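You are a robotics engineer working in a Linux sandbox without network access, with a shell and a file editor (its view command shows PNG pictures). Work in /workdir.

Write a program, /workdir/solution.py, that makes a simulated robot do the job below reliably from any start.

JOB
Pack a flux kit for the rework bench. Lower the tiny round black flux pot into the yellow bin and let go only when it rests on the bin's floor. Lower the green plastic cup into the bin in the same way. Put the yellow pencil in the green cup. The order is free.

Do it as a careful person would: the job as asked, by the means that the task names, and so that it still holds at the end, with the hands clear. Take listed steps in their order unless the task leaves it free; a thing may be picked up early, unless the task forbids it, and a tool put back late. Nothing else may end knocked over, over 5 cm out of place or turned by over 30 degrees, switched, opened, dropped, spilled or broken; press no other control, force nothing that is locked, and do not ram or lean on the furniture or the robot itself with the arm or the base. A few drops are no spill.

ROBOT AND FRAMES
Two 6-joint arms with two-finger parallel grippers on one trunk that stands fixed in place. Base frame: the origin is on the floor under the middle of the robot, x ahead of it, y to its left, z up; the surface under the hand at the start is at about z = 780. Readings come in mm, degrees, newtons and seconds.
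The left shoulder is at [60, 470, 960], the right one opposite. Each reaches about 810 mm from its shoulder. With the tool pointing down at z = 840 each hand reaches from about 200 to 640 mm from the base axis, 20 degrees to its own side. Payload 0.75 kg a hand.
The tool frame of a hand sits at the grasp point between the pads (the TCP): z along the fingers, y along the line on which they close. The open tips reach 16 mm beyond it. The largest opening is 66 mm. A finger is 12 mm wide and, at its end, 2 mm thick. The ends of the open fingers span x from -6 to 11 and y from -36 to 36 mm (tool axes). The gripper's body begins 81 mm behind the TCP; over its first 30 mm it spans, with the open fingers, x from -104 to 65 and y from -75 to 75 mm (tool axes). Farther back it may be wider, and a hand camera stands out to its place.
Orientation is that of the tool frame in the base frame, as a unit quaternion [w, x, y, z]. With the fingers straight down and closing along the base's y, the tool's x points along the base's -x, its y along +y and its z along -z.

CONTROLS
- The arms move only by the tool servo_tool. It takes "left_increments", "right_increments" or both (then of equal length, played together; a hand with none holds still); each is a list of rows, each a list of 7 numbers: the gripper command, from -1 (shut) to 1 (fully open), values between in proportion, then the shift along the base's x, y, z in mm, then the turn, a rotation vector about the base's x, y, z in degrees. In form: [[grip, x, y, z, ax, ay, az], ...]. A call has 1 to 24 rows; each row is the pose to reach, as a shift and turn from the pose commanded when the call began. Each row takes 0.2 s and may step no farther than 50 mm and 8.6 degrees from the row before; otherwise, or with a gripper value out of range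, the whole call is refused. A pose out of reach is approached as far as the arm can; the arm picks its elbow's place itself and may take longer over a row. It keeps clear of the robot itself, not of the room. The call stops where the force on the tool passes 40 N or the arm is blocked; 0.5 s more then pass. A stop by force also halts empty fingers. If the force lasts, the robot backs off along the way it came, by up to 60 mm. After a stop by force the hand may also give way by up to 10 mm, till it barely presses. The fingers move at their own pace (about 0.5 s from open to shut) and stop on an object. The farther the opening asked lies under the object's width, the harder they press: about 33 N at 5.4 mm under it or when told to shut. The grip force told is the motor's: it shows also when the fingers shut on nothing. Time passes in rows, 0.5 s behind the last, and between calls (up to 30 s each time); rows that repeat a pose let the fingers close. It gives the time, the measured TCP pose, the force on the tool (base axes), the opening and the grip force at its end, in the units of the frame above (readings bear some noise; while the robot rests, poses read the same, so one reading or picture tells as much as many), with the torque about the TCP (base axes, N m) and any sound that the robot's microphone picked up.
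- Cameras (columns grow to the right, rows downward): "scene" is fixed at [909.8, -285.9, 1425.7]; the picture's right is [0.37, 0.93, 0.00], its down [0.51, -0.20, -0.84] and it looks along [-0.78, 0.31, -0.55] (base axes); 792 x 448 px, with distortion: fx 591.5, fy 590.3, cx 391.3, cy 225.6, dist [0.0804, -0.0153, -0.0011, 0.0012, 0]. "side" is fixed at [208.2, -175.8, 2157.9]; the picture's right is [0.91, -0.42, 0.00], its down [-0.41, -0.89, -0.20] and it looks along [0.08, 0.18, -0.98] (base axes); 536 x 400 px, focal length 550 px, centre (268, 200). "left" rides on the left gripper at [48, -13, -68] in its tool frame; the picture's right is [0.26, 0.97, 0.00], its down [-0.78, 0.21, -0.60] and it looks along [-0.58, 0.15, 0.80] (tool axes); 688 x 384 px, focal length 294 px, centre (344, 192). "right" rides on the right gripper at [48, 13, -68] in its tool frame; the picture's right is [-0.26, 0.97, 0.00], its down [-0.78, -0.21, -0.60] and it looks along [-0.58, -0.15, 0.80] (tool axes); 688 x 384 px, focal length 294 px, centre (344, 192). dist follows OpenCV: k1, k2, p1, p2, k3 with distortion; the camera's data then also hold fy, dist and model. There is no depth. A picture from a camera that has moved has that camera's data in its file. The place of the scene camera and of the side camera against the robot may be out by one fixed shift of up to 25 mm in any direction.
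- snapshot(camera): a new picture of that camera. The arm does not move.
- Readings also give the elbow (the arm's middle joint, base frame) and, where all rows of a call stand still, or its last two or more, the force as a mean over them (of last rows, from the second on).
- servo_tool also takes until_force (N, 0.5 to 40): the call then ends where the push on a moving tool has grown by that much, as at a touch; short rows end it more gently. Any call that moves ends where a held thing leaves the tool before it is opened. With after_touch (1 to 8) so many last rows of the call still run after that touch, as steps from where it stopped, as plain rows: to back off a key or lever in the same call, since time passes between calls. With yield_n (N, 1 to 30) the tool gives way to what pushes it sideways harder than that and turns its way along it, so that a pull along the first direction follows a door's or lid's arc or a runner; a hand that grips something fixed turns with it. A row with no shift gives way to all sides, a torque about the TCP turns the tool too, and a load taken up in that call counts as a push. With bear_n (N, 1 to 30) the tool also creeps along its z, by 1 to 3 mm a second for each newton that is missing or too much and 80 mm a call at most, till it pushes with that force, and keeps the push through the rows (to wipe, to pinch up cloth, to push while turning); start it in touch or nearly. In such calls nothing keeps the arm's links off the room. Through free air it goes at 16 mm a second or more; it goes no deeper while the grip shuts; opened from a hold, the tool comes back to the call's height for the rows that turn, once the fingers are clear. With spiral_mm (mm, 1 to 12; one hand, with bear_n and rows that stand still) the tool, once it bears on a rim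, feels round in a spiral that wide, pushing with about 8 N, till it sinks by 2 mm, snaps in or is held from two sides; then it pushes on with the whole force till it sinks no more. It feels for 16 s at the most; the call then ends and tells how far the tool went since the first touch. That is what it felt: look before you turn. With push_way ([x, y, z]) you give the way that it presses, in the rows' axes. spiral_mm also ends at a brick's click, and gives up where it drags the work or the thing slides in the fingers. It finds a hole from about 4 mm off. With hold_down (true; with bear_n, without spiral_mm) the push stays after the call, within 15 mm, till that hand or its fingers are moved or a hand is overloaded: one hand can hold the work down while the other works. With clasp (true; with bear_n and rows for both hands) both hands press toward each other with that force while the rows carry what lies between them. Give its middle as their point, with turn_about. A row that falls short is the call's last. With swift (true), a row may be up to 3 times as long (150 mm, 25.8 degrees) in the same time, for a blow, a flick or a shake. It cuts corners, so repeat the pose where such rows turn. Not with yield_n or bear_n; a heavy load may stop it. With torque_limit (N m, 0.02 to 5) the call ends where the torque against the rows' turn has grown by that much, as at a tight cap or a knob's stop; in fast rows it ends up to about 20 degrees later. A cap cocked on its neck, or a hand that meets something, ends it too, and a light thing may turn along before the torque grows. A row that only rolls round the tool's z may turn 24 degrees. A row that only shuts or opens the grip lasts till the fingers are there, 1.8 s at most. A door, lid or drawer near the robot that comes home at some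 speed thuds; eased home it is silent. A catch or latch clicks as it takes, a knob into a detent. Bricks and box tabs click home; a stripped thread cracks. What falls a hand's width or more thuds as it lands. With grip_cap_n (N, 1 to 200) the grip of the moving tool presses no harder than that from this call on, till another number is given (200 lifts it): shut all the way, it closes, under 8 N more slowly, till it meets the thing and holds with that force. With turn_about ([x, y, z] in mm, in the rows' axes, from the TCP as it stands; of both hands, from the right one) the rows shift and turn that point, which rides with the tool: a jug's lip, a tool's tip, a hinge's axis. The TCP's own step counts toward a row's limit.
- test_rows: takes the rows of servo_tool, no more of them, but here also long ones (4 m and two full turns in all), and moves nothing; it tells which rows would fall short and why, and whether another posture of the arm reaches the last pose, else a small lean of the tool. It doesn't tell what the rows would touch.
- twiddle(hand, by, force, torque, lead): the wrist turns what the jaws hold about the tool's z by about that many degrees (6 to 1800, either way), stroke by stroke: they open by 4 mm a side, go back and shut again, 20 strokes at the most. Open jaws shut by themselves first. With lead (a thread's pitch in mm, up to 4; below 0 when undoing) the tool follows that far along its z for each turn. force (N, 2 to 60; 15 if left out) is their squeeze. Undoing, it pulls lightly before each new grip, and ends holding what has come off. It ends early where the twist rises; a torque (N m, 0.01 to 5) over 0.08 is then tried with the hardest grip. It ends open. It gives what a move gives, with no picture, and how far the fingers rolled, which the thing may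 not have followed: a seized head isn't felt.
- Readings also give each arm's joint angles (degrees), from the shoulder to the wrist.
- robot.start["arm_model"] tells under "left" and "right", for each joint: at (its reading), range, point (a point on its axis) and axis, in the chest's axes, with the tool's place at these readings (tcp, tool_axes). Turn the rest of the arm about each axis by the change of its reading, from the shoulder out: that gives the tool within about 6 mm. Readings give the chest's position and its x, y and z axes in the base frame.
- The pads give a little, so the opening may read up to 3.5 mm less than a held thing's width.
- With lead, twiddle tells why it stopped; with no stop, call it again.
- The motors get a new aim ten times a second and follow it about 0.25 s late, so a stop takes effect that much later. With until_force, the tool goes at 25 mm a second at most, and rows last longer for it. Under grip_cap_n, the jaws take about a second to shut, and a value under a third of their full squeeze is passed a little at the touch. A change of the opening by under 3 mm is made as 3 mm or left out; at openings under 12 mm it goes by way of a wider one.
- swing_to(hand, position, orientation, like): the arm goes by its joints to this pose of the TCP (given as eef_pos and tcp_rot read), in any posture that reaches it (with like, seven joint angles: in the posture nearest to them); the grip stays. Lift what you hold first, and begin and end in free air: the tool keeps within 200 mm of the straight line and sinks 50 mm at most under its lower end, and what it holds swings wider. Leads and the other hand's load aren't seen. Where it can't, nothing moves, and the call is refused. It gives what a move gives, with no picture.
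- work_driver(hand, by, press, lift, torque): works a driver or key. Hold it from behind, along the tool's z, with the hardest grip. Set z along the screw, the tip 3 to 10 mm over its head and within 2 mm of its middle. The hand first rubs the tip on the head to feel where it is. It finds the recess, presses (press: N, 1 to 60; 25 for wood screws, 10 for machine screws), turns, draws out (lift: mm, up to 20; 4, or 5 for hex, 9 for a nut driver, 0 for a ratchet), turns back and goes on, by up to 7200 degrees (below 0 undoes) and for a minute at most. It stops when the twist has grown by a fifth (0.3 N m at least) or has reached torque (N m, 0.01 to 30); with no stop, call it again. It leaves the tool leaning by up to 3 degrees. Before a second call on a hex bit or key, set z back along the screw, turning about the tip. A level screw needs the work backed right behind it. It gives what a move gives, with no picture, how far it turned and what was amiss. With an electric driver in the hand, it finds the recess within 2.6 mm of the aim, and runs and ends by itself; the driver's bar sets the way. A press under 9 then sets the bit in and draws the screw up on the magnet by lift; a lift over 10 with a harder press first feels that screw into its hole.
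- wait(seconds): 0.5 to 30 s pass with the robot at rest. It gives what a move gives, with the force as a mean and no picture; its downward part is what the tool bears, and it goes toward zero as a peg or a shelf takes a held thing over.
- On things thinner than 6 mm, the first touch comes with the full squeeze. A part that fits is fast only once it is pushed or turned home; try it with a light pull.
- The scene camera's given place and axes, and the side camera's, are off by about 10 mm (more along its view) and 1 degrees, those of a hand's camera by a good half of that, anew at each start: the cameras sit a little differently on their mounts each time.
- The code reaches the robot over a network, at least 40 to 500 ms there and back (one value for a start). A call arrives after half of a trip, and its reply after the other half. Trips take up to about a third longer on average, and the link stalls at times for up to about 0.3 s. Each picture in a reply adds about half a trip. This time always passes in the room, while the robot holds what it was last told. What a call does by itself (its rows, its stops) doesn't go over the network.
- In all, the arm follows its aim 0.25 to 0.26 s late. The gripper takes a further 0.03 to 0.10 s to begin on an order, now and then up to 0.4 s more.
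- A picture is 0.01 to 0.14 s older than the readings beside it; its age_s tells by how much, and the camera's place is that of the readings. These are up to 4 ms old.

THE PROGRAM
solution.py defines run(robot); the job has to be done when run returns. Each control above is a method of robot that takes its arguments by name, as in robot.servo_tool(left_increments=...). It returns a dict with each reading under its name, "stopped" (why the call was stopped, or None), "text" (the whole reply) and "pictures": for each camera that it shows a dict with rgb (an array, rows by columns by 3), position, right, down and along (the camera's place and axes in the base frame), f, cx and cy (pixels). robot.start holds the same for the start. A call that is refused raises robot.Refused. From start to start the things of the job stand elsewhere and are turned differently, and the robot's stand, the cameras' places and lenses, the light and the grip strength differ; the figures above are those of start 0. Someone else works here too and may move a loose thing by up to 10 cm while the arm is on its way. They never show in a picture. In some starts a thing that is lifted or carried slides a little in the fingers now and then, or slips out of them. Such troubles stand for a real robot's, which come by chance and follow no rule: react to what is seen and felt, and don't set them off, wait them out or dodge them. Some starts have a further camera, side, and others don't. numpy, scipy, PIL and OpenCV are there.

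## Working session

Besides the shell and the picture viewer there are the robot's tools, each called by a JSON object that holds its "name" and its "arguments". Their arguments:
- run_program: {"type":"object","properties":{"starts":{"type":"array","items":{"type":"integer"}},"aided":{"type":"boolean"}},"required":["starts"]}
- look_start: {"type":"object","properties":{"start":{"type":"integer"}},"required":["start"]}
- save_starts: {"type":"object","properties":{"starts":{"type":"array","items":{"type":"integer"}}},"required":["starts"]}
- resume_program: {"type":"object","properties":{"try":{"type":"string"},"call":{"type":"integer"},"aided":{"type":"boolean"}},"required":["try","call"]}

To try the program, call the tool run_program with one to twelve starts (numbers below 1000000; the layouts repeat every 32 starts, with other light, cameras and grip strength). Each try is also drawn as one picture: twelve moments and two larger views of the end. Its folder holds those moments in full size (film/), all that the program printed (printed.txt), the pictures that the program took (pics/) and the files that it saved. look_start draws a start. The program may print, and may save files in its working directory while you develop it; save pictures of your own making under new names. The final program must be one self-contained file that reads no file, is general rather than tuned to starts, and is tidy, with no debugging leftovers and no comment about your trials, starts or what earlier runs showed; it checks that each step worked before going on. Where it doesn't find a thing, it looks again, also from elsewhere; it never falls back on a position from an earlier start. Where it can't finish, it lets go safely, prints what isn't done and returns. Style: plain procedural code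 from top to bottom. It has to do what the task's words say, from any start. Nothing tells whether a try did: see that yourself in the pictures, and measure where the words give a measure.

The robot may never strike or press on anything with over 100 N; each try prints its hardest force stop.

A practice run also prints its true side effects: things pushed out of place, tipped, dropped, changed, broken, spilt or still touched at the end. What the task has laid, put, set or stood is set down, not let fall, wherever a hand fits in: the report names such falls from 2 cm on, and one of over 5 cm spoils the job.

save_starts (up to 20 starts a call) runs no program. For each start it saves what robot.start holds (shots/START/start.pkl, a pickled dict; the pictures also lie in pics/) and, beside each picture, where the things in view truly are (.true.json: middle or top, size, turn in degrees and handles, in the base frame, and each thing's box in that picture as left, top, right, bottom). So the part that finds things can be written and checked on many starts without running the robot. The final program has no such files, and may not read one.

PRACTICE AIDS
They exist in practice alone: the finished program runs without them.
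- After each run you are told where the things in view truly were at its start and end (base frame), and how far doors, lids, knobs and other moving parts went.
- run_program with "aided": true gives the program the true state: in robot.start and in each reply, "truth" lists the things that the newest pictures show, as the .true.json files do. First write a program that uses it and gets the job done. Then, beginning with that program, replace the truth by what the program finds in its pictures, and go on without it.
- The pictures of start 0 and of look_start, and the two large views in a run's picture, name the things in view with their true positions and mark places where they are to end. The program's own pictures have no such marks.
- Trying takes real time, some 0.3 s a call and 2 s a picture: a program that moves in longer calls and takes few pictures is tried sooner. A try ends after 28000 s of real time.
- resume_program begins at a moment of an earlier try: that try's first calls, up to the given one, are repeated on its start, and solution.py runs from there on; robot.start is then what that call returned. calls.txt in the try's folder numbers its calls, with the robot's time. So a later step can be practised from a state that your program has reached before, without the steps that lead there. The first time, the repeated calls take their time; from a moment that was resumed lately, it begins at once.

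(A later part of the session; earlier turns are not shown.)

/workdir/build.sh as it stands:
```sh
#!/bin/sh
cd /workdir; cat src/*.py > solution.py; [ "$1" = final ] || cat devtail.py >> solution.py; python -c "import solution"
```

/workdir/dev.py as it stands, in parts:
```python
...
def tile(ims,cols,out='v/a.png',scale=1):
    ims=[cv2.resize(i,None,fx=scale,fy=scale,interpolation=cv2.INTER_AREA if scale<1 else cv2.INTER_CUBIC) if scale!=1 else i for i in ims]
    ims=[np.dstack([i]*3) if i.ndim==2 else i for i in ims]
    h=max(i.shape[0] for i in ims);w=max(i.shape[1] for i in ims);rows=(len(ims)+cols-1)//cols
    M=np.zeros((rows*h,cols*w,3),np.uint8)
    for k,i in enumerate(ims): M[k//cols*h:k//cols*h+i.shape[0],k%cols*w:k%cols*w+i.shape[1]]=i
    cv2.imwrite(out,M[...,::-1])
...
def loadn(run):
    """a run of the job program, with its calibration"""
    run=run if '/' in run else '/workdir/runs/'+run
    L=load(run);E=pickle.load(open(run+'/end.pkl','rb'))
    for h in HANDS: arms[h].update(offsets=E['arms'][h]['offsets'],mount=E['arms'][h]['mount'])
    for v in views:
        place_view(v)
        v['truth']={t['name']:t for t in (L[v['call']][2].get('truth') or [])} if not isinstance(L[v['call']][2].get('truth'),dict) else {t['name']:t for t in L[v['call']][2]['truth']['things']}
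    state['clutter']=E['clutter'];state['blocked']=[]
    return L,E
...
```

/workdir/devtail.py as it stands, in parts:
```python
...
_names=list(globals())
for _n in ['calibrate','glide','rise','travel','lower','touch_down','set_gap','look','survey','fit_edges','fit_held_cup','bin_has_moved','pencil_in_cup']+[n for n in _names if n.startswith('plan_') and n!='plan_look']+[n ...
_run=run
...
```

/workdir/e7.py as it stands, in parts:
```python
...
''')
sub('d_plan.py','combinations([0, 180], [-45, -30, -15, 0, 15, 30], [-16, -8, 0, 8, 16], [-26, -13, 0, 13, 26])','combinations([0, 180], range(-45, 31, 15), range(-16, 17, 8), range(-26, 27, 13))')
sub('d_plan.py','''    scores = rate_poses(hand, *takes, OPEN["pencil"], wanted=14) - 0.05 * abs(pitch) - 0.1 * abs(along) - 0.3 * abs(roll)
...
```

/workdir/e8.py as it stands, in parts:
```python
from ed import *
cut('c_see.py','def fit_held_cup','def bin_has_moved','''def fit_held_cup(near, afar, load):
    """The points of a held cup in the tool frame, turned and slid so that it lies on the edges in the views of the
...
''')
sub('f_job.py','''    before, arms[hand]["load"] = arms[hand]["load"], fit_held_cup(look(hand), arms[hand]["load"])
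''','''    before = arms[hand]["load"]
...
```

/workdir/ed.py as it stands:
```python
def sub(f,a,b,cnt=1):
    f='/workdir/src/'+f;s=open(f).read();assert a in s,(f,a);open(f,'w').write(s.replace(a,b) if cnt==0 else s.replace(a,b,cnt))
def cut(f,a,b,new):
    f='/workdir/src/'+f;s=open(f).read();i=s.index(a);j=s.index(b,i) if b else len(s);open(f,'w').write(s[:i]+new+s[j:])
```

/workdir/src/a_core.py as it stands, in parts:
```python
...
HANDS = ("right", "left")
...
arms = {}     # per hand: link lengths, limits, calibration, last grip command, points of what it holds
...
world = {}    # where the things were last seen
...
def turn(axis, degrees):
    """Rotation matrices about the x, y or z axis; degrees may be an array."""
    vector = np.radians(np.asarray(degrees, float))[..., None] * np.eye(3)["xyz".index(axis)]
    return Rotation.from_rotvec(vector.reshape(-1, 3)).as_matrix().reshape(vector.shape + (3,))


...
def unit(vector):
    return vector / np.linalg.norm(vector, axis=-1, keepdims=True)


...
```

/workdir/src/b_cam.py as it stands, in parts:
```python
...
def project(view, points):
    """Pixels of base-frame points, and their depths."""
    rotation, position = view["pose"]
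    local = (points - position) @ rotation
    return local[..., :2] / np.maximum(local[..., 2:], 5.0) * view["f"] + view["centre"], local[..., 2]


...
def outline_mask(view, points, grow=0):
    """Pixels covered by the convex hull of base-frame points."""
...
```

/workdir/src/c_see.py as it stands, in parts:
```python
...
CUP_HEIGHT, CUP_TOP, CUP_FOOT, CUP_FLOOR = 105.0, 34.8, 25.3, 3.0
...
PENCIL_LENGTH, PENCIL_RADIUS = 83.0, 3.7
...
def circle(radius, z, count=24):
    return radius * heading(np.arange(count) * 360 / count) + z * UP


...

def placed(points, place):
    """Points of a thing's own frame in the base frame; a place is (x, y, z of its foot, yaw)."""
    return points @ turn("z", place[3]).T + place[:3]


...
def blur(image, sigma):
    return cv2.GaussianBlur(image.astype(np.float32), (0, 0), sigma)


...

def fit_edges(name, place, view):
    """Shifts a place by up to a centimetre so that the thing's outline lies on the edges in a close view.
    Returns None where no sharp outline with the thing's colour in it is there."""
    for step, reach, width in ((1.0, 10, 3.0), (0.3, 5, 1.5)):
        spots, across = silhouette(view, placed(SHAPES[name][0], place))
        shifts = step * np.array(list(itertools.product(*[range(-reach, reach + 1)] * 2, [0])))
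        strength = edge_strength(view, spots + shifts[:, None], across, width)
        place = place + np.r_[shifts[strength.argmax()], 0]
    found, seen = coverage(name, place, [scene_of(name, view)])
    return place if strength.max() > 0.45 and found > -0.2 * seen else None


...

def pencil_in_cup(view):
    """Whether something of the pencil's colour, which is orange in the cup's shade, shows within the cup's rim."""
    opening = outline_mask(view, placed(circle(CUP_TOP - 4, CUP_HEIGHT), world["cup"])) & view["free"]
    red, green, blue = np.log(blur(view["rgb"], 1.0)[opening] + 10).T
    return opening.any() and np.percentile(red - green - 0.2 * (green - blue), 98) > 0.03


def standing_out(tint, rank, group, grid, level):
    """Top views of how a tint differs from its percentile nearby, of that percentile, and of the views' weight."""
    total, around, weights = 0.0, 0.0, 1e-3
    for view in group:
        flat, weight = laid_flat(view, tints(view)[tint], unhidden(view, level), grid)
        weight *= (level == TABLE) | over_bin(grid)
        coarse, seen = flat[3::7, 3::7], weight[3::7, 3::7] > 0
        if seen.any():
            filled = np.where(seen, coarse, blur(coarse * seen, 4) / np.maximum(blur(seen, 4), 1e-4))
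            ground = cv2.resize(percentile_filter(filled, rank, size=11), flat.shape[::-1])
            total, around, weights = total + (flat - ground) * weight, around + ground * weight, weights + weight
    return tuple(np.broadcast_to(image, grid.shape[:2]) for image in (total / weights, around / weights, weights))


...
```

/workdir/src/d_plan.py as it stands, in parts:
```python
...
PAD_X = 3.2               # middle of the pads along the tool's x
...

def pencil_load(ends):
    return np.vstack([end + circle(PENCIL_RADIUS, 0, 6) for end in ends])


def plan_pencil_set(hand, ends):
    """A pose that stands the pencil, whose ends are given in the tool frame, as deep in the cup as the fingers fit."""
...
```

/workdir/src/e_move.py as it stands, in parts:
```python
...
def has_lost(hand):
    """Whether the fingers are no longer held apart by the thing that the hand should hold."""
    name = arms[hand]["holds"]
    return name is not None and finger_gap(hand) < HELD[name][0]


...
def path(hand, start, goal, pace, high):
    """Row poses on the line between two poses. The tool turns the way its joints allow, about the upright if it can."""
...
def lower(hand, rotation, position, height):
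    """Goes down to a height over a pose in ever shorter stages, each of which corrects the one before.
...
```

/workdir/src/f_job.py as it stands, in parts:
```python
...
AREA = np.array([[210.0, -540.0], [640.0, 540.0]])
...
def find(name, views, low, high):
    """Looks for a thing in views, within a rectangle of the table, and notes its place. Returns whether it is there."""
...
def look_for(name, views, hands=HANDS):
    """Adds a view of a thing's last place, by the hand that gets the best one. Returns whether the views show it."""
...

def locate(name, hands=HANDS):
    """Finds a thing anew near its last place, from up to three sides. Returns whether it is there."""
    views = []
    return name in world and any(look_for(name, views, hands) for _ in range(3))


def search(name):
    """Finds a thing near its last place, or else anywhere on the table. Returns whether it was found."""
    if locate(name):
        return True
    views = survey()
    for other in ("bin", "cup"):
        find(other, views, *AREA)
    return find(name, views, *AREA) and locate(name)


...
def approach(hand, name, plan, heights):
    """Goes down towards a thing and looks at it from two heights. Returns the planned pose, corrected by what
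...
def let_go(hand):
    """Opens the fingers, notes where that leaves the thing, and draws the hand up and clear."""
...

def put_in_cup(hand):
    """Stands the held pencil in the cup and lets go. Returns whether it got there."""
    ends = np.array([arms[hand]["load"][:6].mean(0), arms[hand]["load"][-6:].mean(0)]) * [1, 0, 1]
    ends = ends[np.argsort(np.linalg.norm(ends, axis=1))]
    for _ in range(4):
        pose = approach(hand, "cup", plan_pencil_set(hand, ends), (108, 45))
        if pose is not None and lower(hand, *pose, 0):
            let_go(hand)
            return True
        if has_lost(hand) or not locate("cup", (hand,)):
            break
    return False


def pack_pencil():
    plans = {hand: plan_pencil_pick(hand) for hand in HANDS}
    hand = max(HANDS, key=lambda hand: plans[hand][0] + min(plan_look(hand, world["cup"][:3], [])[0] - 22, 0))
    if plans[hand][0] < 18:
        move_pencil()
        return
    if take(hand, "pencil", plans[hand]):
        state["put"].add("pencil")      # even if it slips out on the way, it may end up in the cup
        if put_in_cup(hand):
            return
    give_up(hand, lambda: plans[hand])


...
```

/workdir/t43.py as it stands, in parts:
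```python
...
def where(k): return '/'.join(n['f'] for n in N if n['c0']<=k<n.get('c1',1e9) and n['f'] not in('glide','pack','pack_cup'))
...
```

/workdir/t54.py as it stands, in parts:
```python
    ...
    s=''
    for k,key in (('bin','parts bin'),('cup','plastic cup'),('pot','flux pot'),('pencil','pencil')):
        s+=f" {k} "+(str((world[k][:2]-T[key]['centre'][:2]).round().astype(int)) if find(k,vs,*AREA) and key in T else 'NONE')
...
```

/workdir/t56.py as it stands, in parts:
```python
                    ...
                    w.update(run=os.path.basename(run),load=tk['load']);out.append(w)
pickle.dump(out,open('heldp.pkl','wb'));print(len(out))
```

View /workdir/v/a.png

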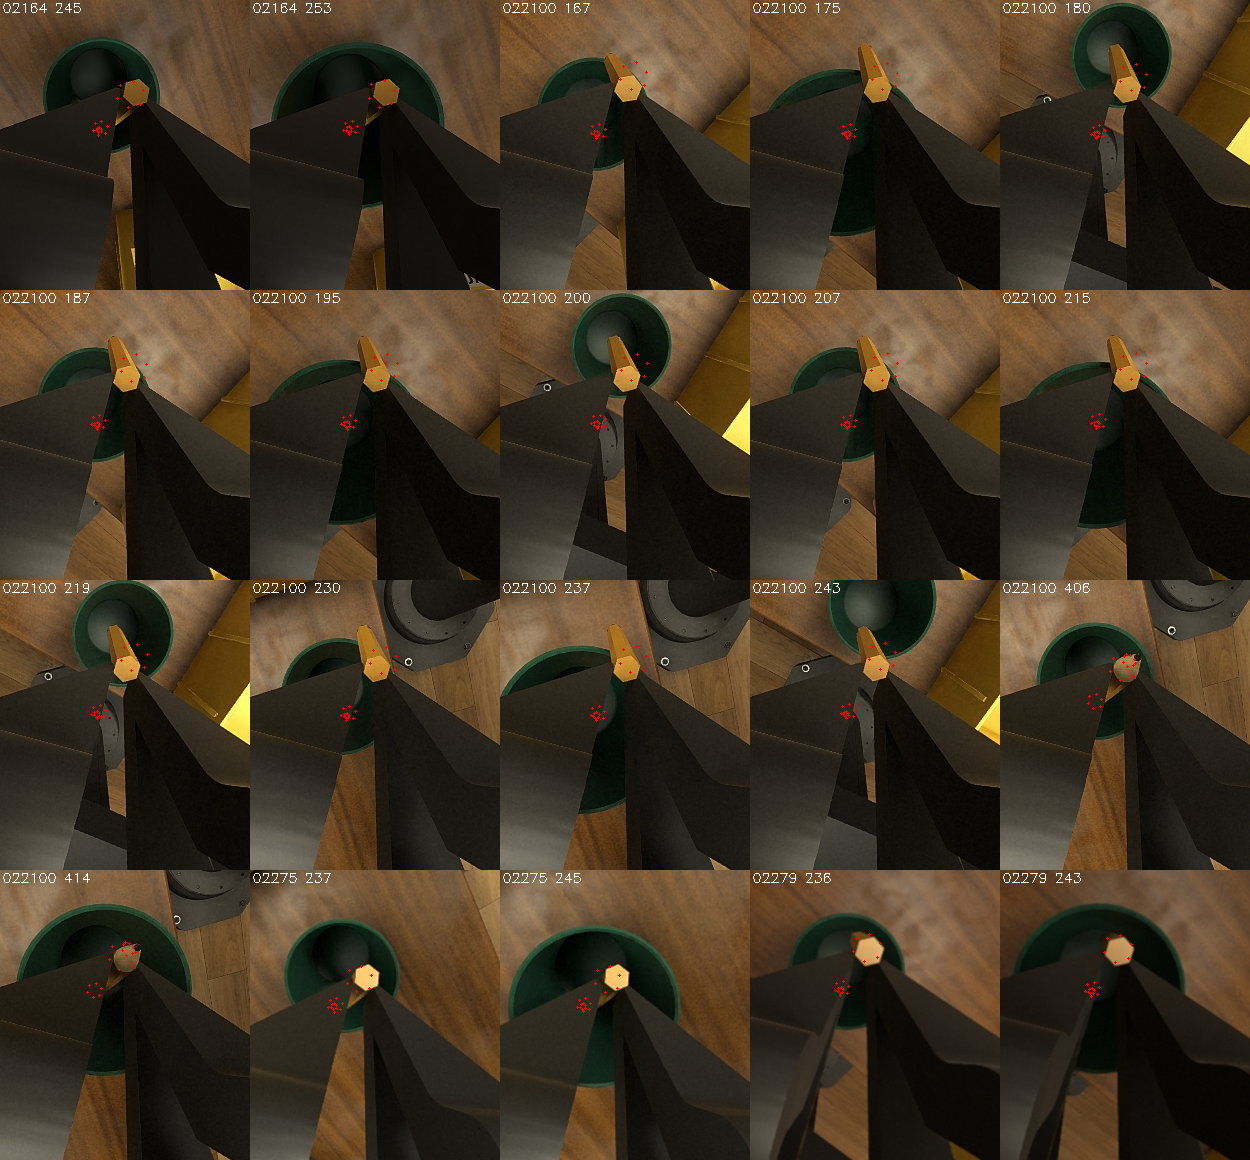

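```bash
cd /workdir && cat > t58.py <<'EOF'
from dev import *
V=pickle.load(open('heldp.pkl','rb'));ims=[]
import os
if not os.path.exists('heldp2.pkl'):
    runs={}
    for v in V: runs.setdefault(v['run'],[]).append(v)
    out=[]
    for r,vs in runs.items():
        E=pickle.load(open('runs/'+r+'/end.pkl','rb'))
        for v in vs:
            n=[n for n in E['notes'] if n['f']=='fit_edges' and n['c0']==v['call']+1 and n['a'][0]=='cup']
            if n and n[0]['r'] is not None: v['cup']=np.array(n[0]['r']);out.append(v)
    pickle.dump(out,open('heldp2.pkl','wb'))
V=pickle.load(open('heldp2.pkl','rb'));print(len(V))
def orange(view):
    red, green, blue = np.moveaxis(np.log(blur(view["rgb"], 1.0) + 10), -1, 0)
    return red - green - 0.2 * (green - blue) > 0.03
def fit(view,load):
    rotation, position = view["tool"]
    tint = (2 * orange(view) - 1) * (outline_mask(view, placed(circle(CUP_TOP-2,CUP_HEIGHT), world["cup"])) & view["free"])
    grip = np.array([PAD_X, 0, 13])
    loads = {swing: grip + (load - grip) @ turn("y", swing).T for swing in range(-60, 61, 3)}
    sc={swing: tint[outline_mask(view, position + loads[swing] @ rotation.T)].sum() - abs(swing) for swing in loads}
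    s=max(sc,key=sc.get)
    return s,loads[s],sc[s]-sc[0],tint
for v in V:
    world['cup']=v['cup']
    ends = np.array([v["load"][:6].mean(0), v["load"][-6:].mean(0)]) * [1, 0, 1]
    ends = ends[np.argsort(np.linalg.norm(ends, axis=1))]
    s,load,gain,tint=fit(v,pencil_load(ends))
    R,p=v['tool'];t=v['truth'].get('pencil');c=v['truth'].get('plastic cup')
    tr=''
    if t and c:
        cen=(np.array(t['centre'])-np.r_[np.array(c['centre'][:2])-v['cup'][:2],0]-p)@R-[PAD_X,0,13]
        m=ends.mean(0)-[PAD_X,0,13]
        tr=np.degrees(np.arctan2(cen[0],cen[2])-np.arctan2(m[0],m[2])).round(),np.degrees(np.arctan2(m[0],m[2])).round()
    if s or not tr or abs(tr[0])>12:
        print(v['run'],v['call'],s,gain,*tr)
        im=v['rgb'].copy()
        for q in project(v,p+load@R.T)[0]: cv2.circle(im,tuple(np.round(q).astype(int)),1,(255,0,0),-1)
        im=im[40:230,250:460].copy();cv2.putText(im,v['run'][:3]+v['run'][9:]+' '+str(v['call'])+' %d'%s,(2,12),0,0.45,(255,255,255));ims.append(im)
tile(ims[:30],6)
EOF
python t58.py
```

```text
105
012_start17 189 -3 2 3.0 41.0
012_start17 195 6 248 6.0 41.0
012_start18 228 3 5 -2.0 -34.0
012_start19 172 9 173 -3.0 -31.0
012_start19 177 9 171 -2.0 -31.0
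012_start32 214 -3 16 -3.0 -34.0
012_start32 220 -3 16 -2.0 -34.0
012_start33 154 12 156 -6.0 -30.0
012_start33 160 12 160 -6.0 -30.0
012_start34 187 3 14 -0.0 -35.0
012_start35 238 9 65 -0.0 -36.0
012_start35 244 12 119 -3.0 -36.0
012_start36 153 18 74 14.0 -39.0
012_start36 159 18 189 13.0 -39.0
012_start37 152 12 145 4.0 41.0
012_start37 158 15 606 4.0 41.0
012_start38 250 6 68 -2.0 -31.0
012_start38 256 6 85 -3.0 -31.0
012_start39 161 6 23 -4.0 -42.0
012_start39 167 9 57 -3.0 -42.0
019_start49 349 6 89 -2.0 -34.0
019_start64 536 -3 25 1.0 -34.0
019_start64 575 -3 13 8.0 -34.0
020_start40 378 -36 199 -3.0 -33.0
020_start40 385 54 431 -1.0 -33.0
020_start41 165 -36 403 7.0 -36.0
020_start41 173 -36 416 7.0 -36.0
020_start42 180 -6 58 11.0 -33.0
020_start42 188 -6 60 14.0 -33.0
020_start43 255 -3 24 -1.0 -33.0
020_start43 263 -3 5 -2.0 -33.0
020_start44 167 -3 8 6.0 -38.0
020_start44 175 -3 8 6.0 -38.0
020_start45 168 -3 3 -1.0 -33.0
020_start45 176 -3 17 -0.0 -33.0
020_start46 174 -3 11 0.0 -33.0
020_start46 182 -3 20 0.0 -33.0
020_start47 217 9 103 -4.0 -31.0
020_start47 225 9 98 -4.0 -31.0
020_start48 167 9 268 -2.0 -31.0
020_start48 175 12 313 -1.0 -31.0
020_start49 226 9 137 -4.0 -32.0
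020_start49 234 9 135 -4.0 -32.0
020_start50 272 6 89 -3.0 -32.0
020_start50 280 6 117 -3.0 -32.0
020_start51 208 6 34 0.0 -39.0
020_start51 216 6 62 1.0 -39.0
021_start64 245 -6 84 1.0 -35.0
021_start64 253 -6 86 0.0 -35.0
021_start65 167 3 1 -1.0 -31.0
021_start66 170 3 13 -3.0 -34.0
021_start66 178 3 21 -1.0 -34.0
021_start67 194 3 34 3.0 -35.0
021_start68 183 -3 64 8.0 -40.0
021_start68 190 -3 41 7.0 -40.0
021_start69 194 -3 35 1.0 44.0
021_start70 225 9 86 -3.0 -33.0
021_start70 233 6 61 -2.0 -33.0
021_start71 193 -9 24 0.0 -41.0
021_start71 200 -6 55 0.0 -41.0
021_start72 263 9 166 -4.0 -31.0
021_start72 271 9 176 -5.0 -31.0
021_start73 162 6 60 -3.0 -31.0
021_start73 170 6 77 -2.0 -31.0
021_start82 235 9 115 1.0 -31.0
021_start82 243 -6 21 0.0 -31.0
022_start100 167 33 47 32.0 -38.0
022_start100 187 39 41 35.0 -38.0
022_start100 207 36 50 35.0 -38.0
022_start100 230 39 47 37.0 -38.0
022_start100 237 0 0 36.0 -38.0
022_start100 406 6 120 6.0 -31.0
022_start100 414 6 179 4.0 -31.0
022_start75 237 -6 47 3.0 -33.0
022_start75 245 -12 115 2.0 -33.0
022_start76 168 6 79 1.0 -33.0
022_start76 176 9 90 1.0 -33.0
022_start77 168 15 99 -3.0 -31.0
022_start77 176 15 117 -4.0 -31.0
022_start78 173 -3 7 -1.0 -32.0
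022_start78 181 3 5 -1.0 -32.0
022_start79 236 24 10 23.0 -31.0
022_start79 243 0 0 24.0 -31.0
022_start80 169 9 208 -0.0 -31.0
022_start80 177 12 250 -2.0 -31.0
022_start81 224 6 107 -4.0 -34.0
022_start81 232 6 90 -3.0 -34.0
022_start83 177 6 65 -2.0 -42.0
022_start96 232 -9 53 0.0 -35.0
022_start96 240 -12 96 1.0 -35.0
022_start97 160 33 633 32.0 -31.0
022_start97 167 33 595 30.0 -31.0
```

View /workdir/v/a.png

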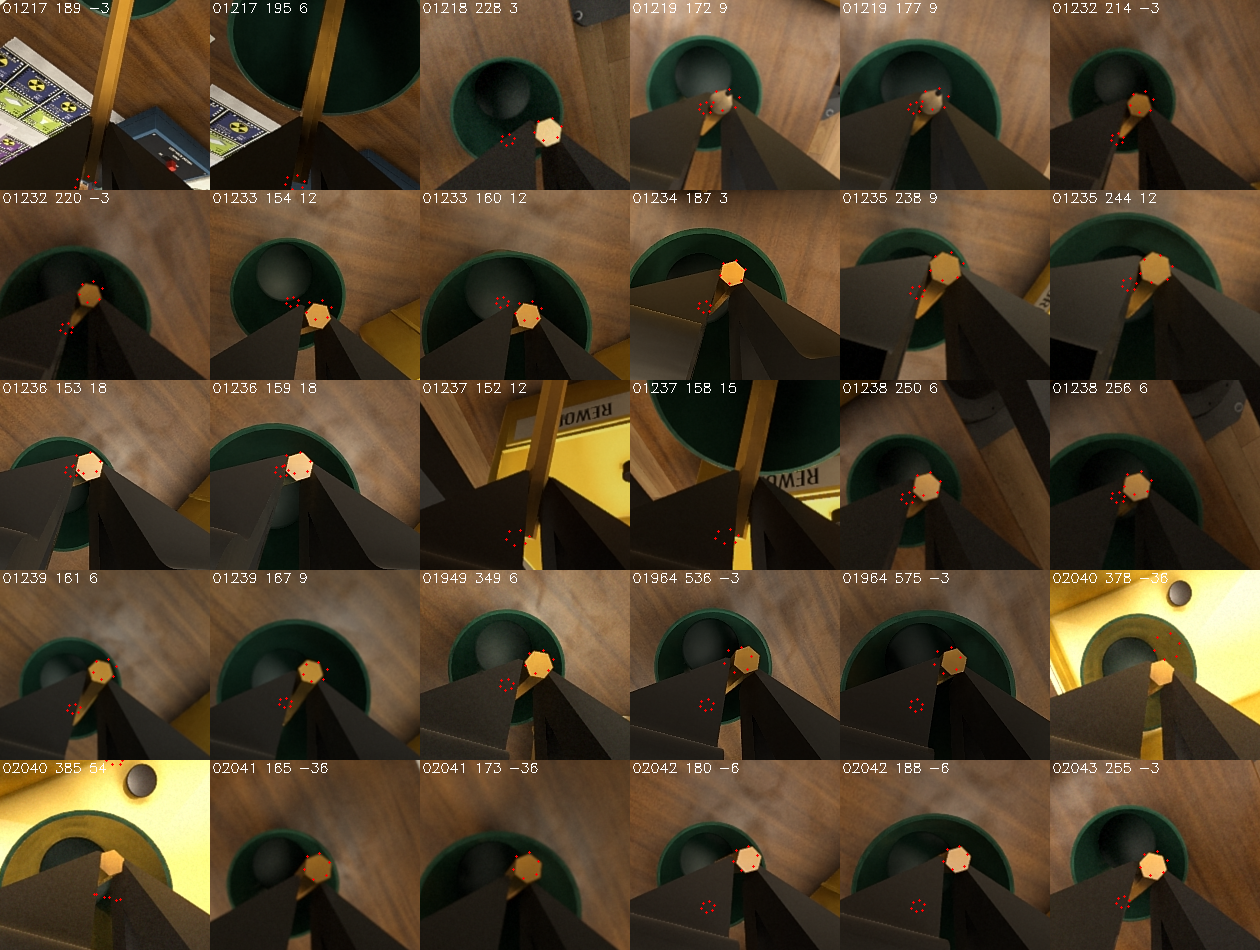

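```bash
cd /workdir && python - <<'EOF'
from ed import *
import inspect
print(inspect.getsource(sub)); print(inspect.getsource(cut))
EOF
```

```text
def sub(f,a,b,cnt=1):
    f='/workdir/src/'+f;s=open(f).read();assert a in s,(f,a);open(f,'w').write(s.replace(a,b) if cnt==0 else s.replace(a,b,cnt))

def cut(f,a,b,new):
    f='/workdir/src/'+f;s=open(f).read();i=s.index(a);j=s.index(b,i) if b else len(s);open(f,'w').write(s[:i]+new+s[j:])
```

```bash
cd /workdir && python - <<'EOF'
from ed import *
cut('c_see.py','def pencil_in_cup(view):','def standing_out(','''def orange_in_cup(view):
    """The pixels within the cup's rim, and how orange each pixel is: that is the pencil's colour in the cup's shade."""
    opening = outline_mask(view, placed(circle(CUP_TOP - 4, CUP_HEIGHT), world["cup"])) & view["free"]
    red, green, blue = np.moveaxis(np.log(blur(view["rgb"], 1.0) + 10), -1, 0)
    return opening, red - green - 0.2 * (green - blue)


def pencil_in_cup(view):
    opening, orange = orange_in_cup(view)
    return opening.any() and np.percentile(orange[opening], 98) > 0.03


def fit_held_pencil(view, ends):
    """The ends of a held pencil in the tool frame, swung down about the grip if it shows so in front of the cup."""
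    rotation, position = view["tool"]
    opening, orange = orange_in_cup(view)
    butt = outline_mask(view, position + pencil_points(ends[:1]) @ rotation.T, 10)
    tint = np.where(orange > 0.07, 1, -0.5) * (opening & ~butt)
    grip, swings = ends[0] + 10 * unit(ends[1] - ends[0]), np.r_[0, 21:52:3]
    swung = grip + (ends - grip) @ turn("y", swings * np.sign(ends[1, 0] - ends[0, 0]))
    covered = [tint[outline_mask(view, position + pencil_points(pair) @ rotation.T)].sum() for pair in swung]
    return swung[np.argmax(covered - 2 * swings)]


''')
sub('d_plan.py','''def pencil_load(ends):
    return np.vstack([end + circle(PENCIL_RADIUS, 0, 6) for end in ends])


''','')
sub('d_plan.py','pencil_load(ends)','pencil_points(ends)')
sub('c_see.py','''def placed(points, place):''','''def pencil_points(ends):
    return np.vstack([end + circle(PENCIL_RADIUS, 0, 6) for end in ends])


def placed(points, place):''')
cut('f_job.py','def locate(name, hands=HANDS):','def search(name):','''def locate(name, hands=HANDS):
    """Finds a thing anew near its last place, from up to three sides. Returns the last view, or None if it is gone."""
    views = []
    return views[-1] if name in world and any(look_for(name, views, hands) for _ in range(3)) else None


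''')
sub('f_job.py','    return find(name, views, *AREA) and locate(name)','    return find(name, views, *AREA) and locate(name) is not None')
cut('f_job.py','def put_in_cup(hand):','def pack_pencil():','''def put_in_cup(hand):
    """Looks how the pencil hangs in the fingers, stands it in the cup and lets go. Returns whether it got there."""
    gripped = np.array([arms[hand]["load"][:6].mean(0), arms[hand]["load"][-6:].mean(0)]) * [1, 0, 1]
    gripped = gripped[np.argsort(np.linalg.norm(gripped, axis=1))]
    for _ in range(4):
        view = None if has_lost(hand) else locate("cup", (hand,))
        if view is None or has_lost(hand):
            break
        ends = fit_held_pencil(view, gripped)
        arms[hand]["load"] = pencil_points(ends)
        pose = approach(hand, "cup", plan_pencil_set(hand, ends), (108, 45))
        if pose is not None and lower(hand, *pose, 0):
            let_go(hand)
            return True
    return False


''')
EOF
sed -i "s/'fit_held_cup',/'fit_held_cup','fit_held_pencil',/" devtail.py
awk 'length>120{print FILENAME": "FNR}' src/*.py
cat > t59.py <<'EOF'
from dev import *
V=pickle.load(open('heldp.pkl','rb'));ims=[]
runs={}
for v in V: runs.setdefault(v['run'],[]).append(v)
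for r,vs in runs.items():
    E=pickle.load(open('runs/'+r+'/end.pkl','rb'))
    for v in vs:
        n=[n for n in E['notes'] if n['f'] in('fit_edges','find') and n['c0']==v['call']+1 and n['a'][0]=='cup']
        if not n or n[0]['r'] is None or n[0]['r'] is False: continue
        world['cup']=np.array(n[0]['r']) if n[0]['f']=='fit_edges' else n[0]['world']['cup']
        ends = np.array([v["load"][:6].mean(0), v["load"][-6:].mean(0)]) * [1, 0, 1]
        ends = ends[np.argsort(np.linalg.norm(ends, axis=1))]
        e=fit_held_pencil(v,ends)
        a=lambda e:np.degrees(np.arctan2(*(e[1]-e[0])[[0,2]]))
        if abs(a(e)-a(ends))>1 or n[0]['f']=='find': print(r,v['call'],n[0]['f'],a(ends).round(),a(e).round())
EOF
python t59.py
```

```text
019_start49 371 find -40.0 -40.0
019_start49 395 find -40.0 -40.0
019_start49 419 find -40.0 -40.0
019_start49 443 find -40.0 -40.0
019_start64 560 find -40.0 -40.0
021_start69 194 fit_edges 50.0 29.0
022_start100 180 find -45.0 -9.0
022_start100 200 find -45.0 -9.0
022_start100 219 find -45.0 -9.0
022_start100 243 find -45.0 -9.0
022_start97 160 fit_edges -40.0 -7.0
022_start97 167 fit_edges -40.0 -7.0
```

```bash
cd /workdir && cat > t60.py <<'EOF'
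from dev import *
V=pickle.load(open('heldp2.pkl','rb'));ims=[]
for v in V:
    ends = np.array([v["load"][:6].mean(0), v["load"][-6:].mean(0)]) * [1, 0, 1]
    ends = ends[np.argsort(np.linalg.norm(ends, axis=1))]
    if ends[1,0]<0: continue
    world['cup']=v['cup'];R,p=v['tool']
    im=v['rgb'].copy();op,o=orange_in_cup(v)
    m=outline_mask(v,p+pencil_points(ends)@R.T)
    for mask,c in((op,(0,255,255)),(m,(255,0,0)),((o>0.07)&op,(255,255,255))):
        cv2.drawContours(im,cv2.findContours(mask.astype(np.uint8),cv2.RETR_LIST,cv2.CHAIN_APPROX_NONE)[0],-1,c,1)
    im=im[0:260,200:520].copy();cv2.putText(im,v['run'][:3]+v['run'][9:]+' '+str(v['call']),(2,250),0,0.45,(255,255,255));ims.append(im)
tile(ims,4)
EOF
python t60.py
```

```text
(no output)
```

View /workdir/v/a.png

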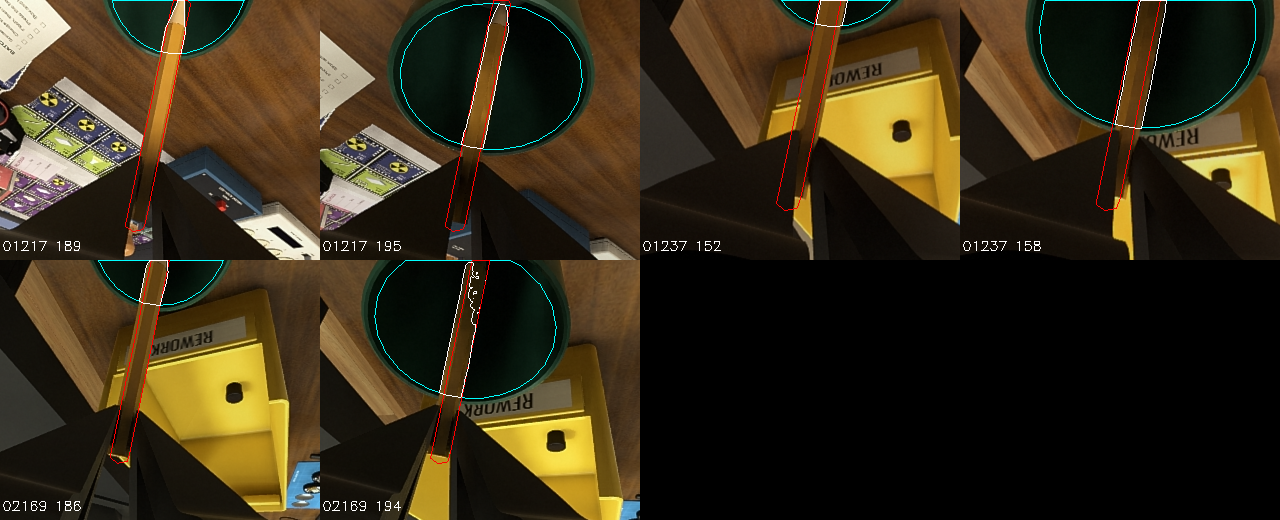

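```bash
cd /workdir && ./build.sh && cp -r src bak/src_023 && python -c "import ast;ast.parse(open('solution.py').read())"
```

```text
(no output)
```

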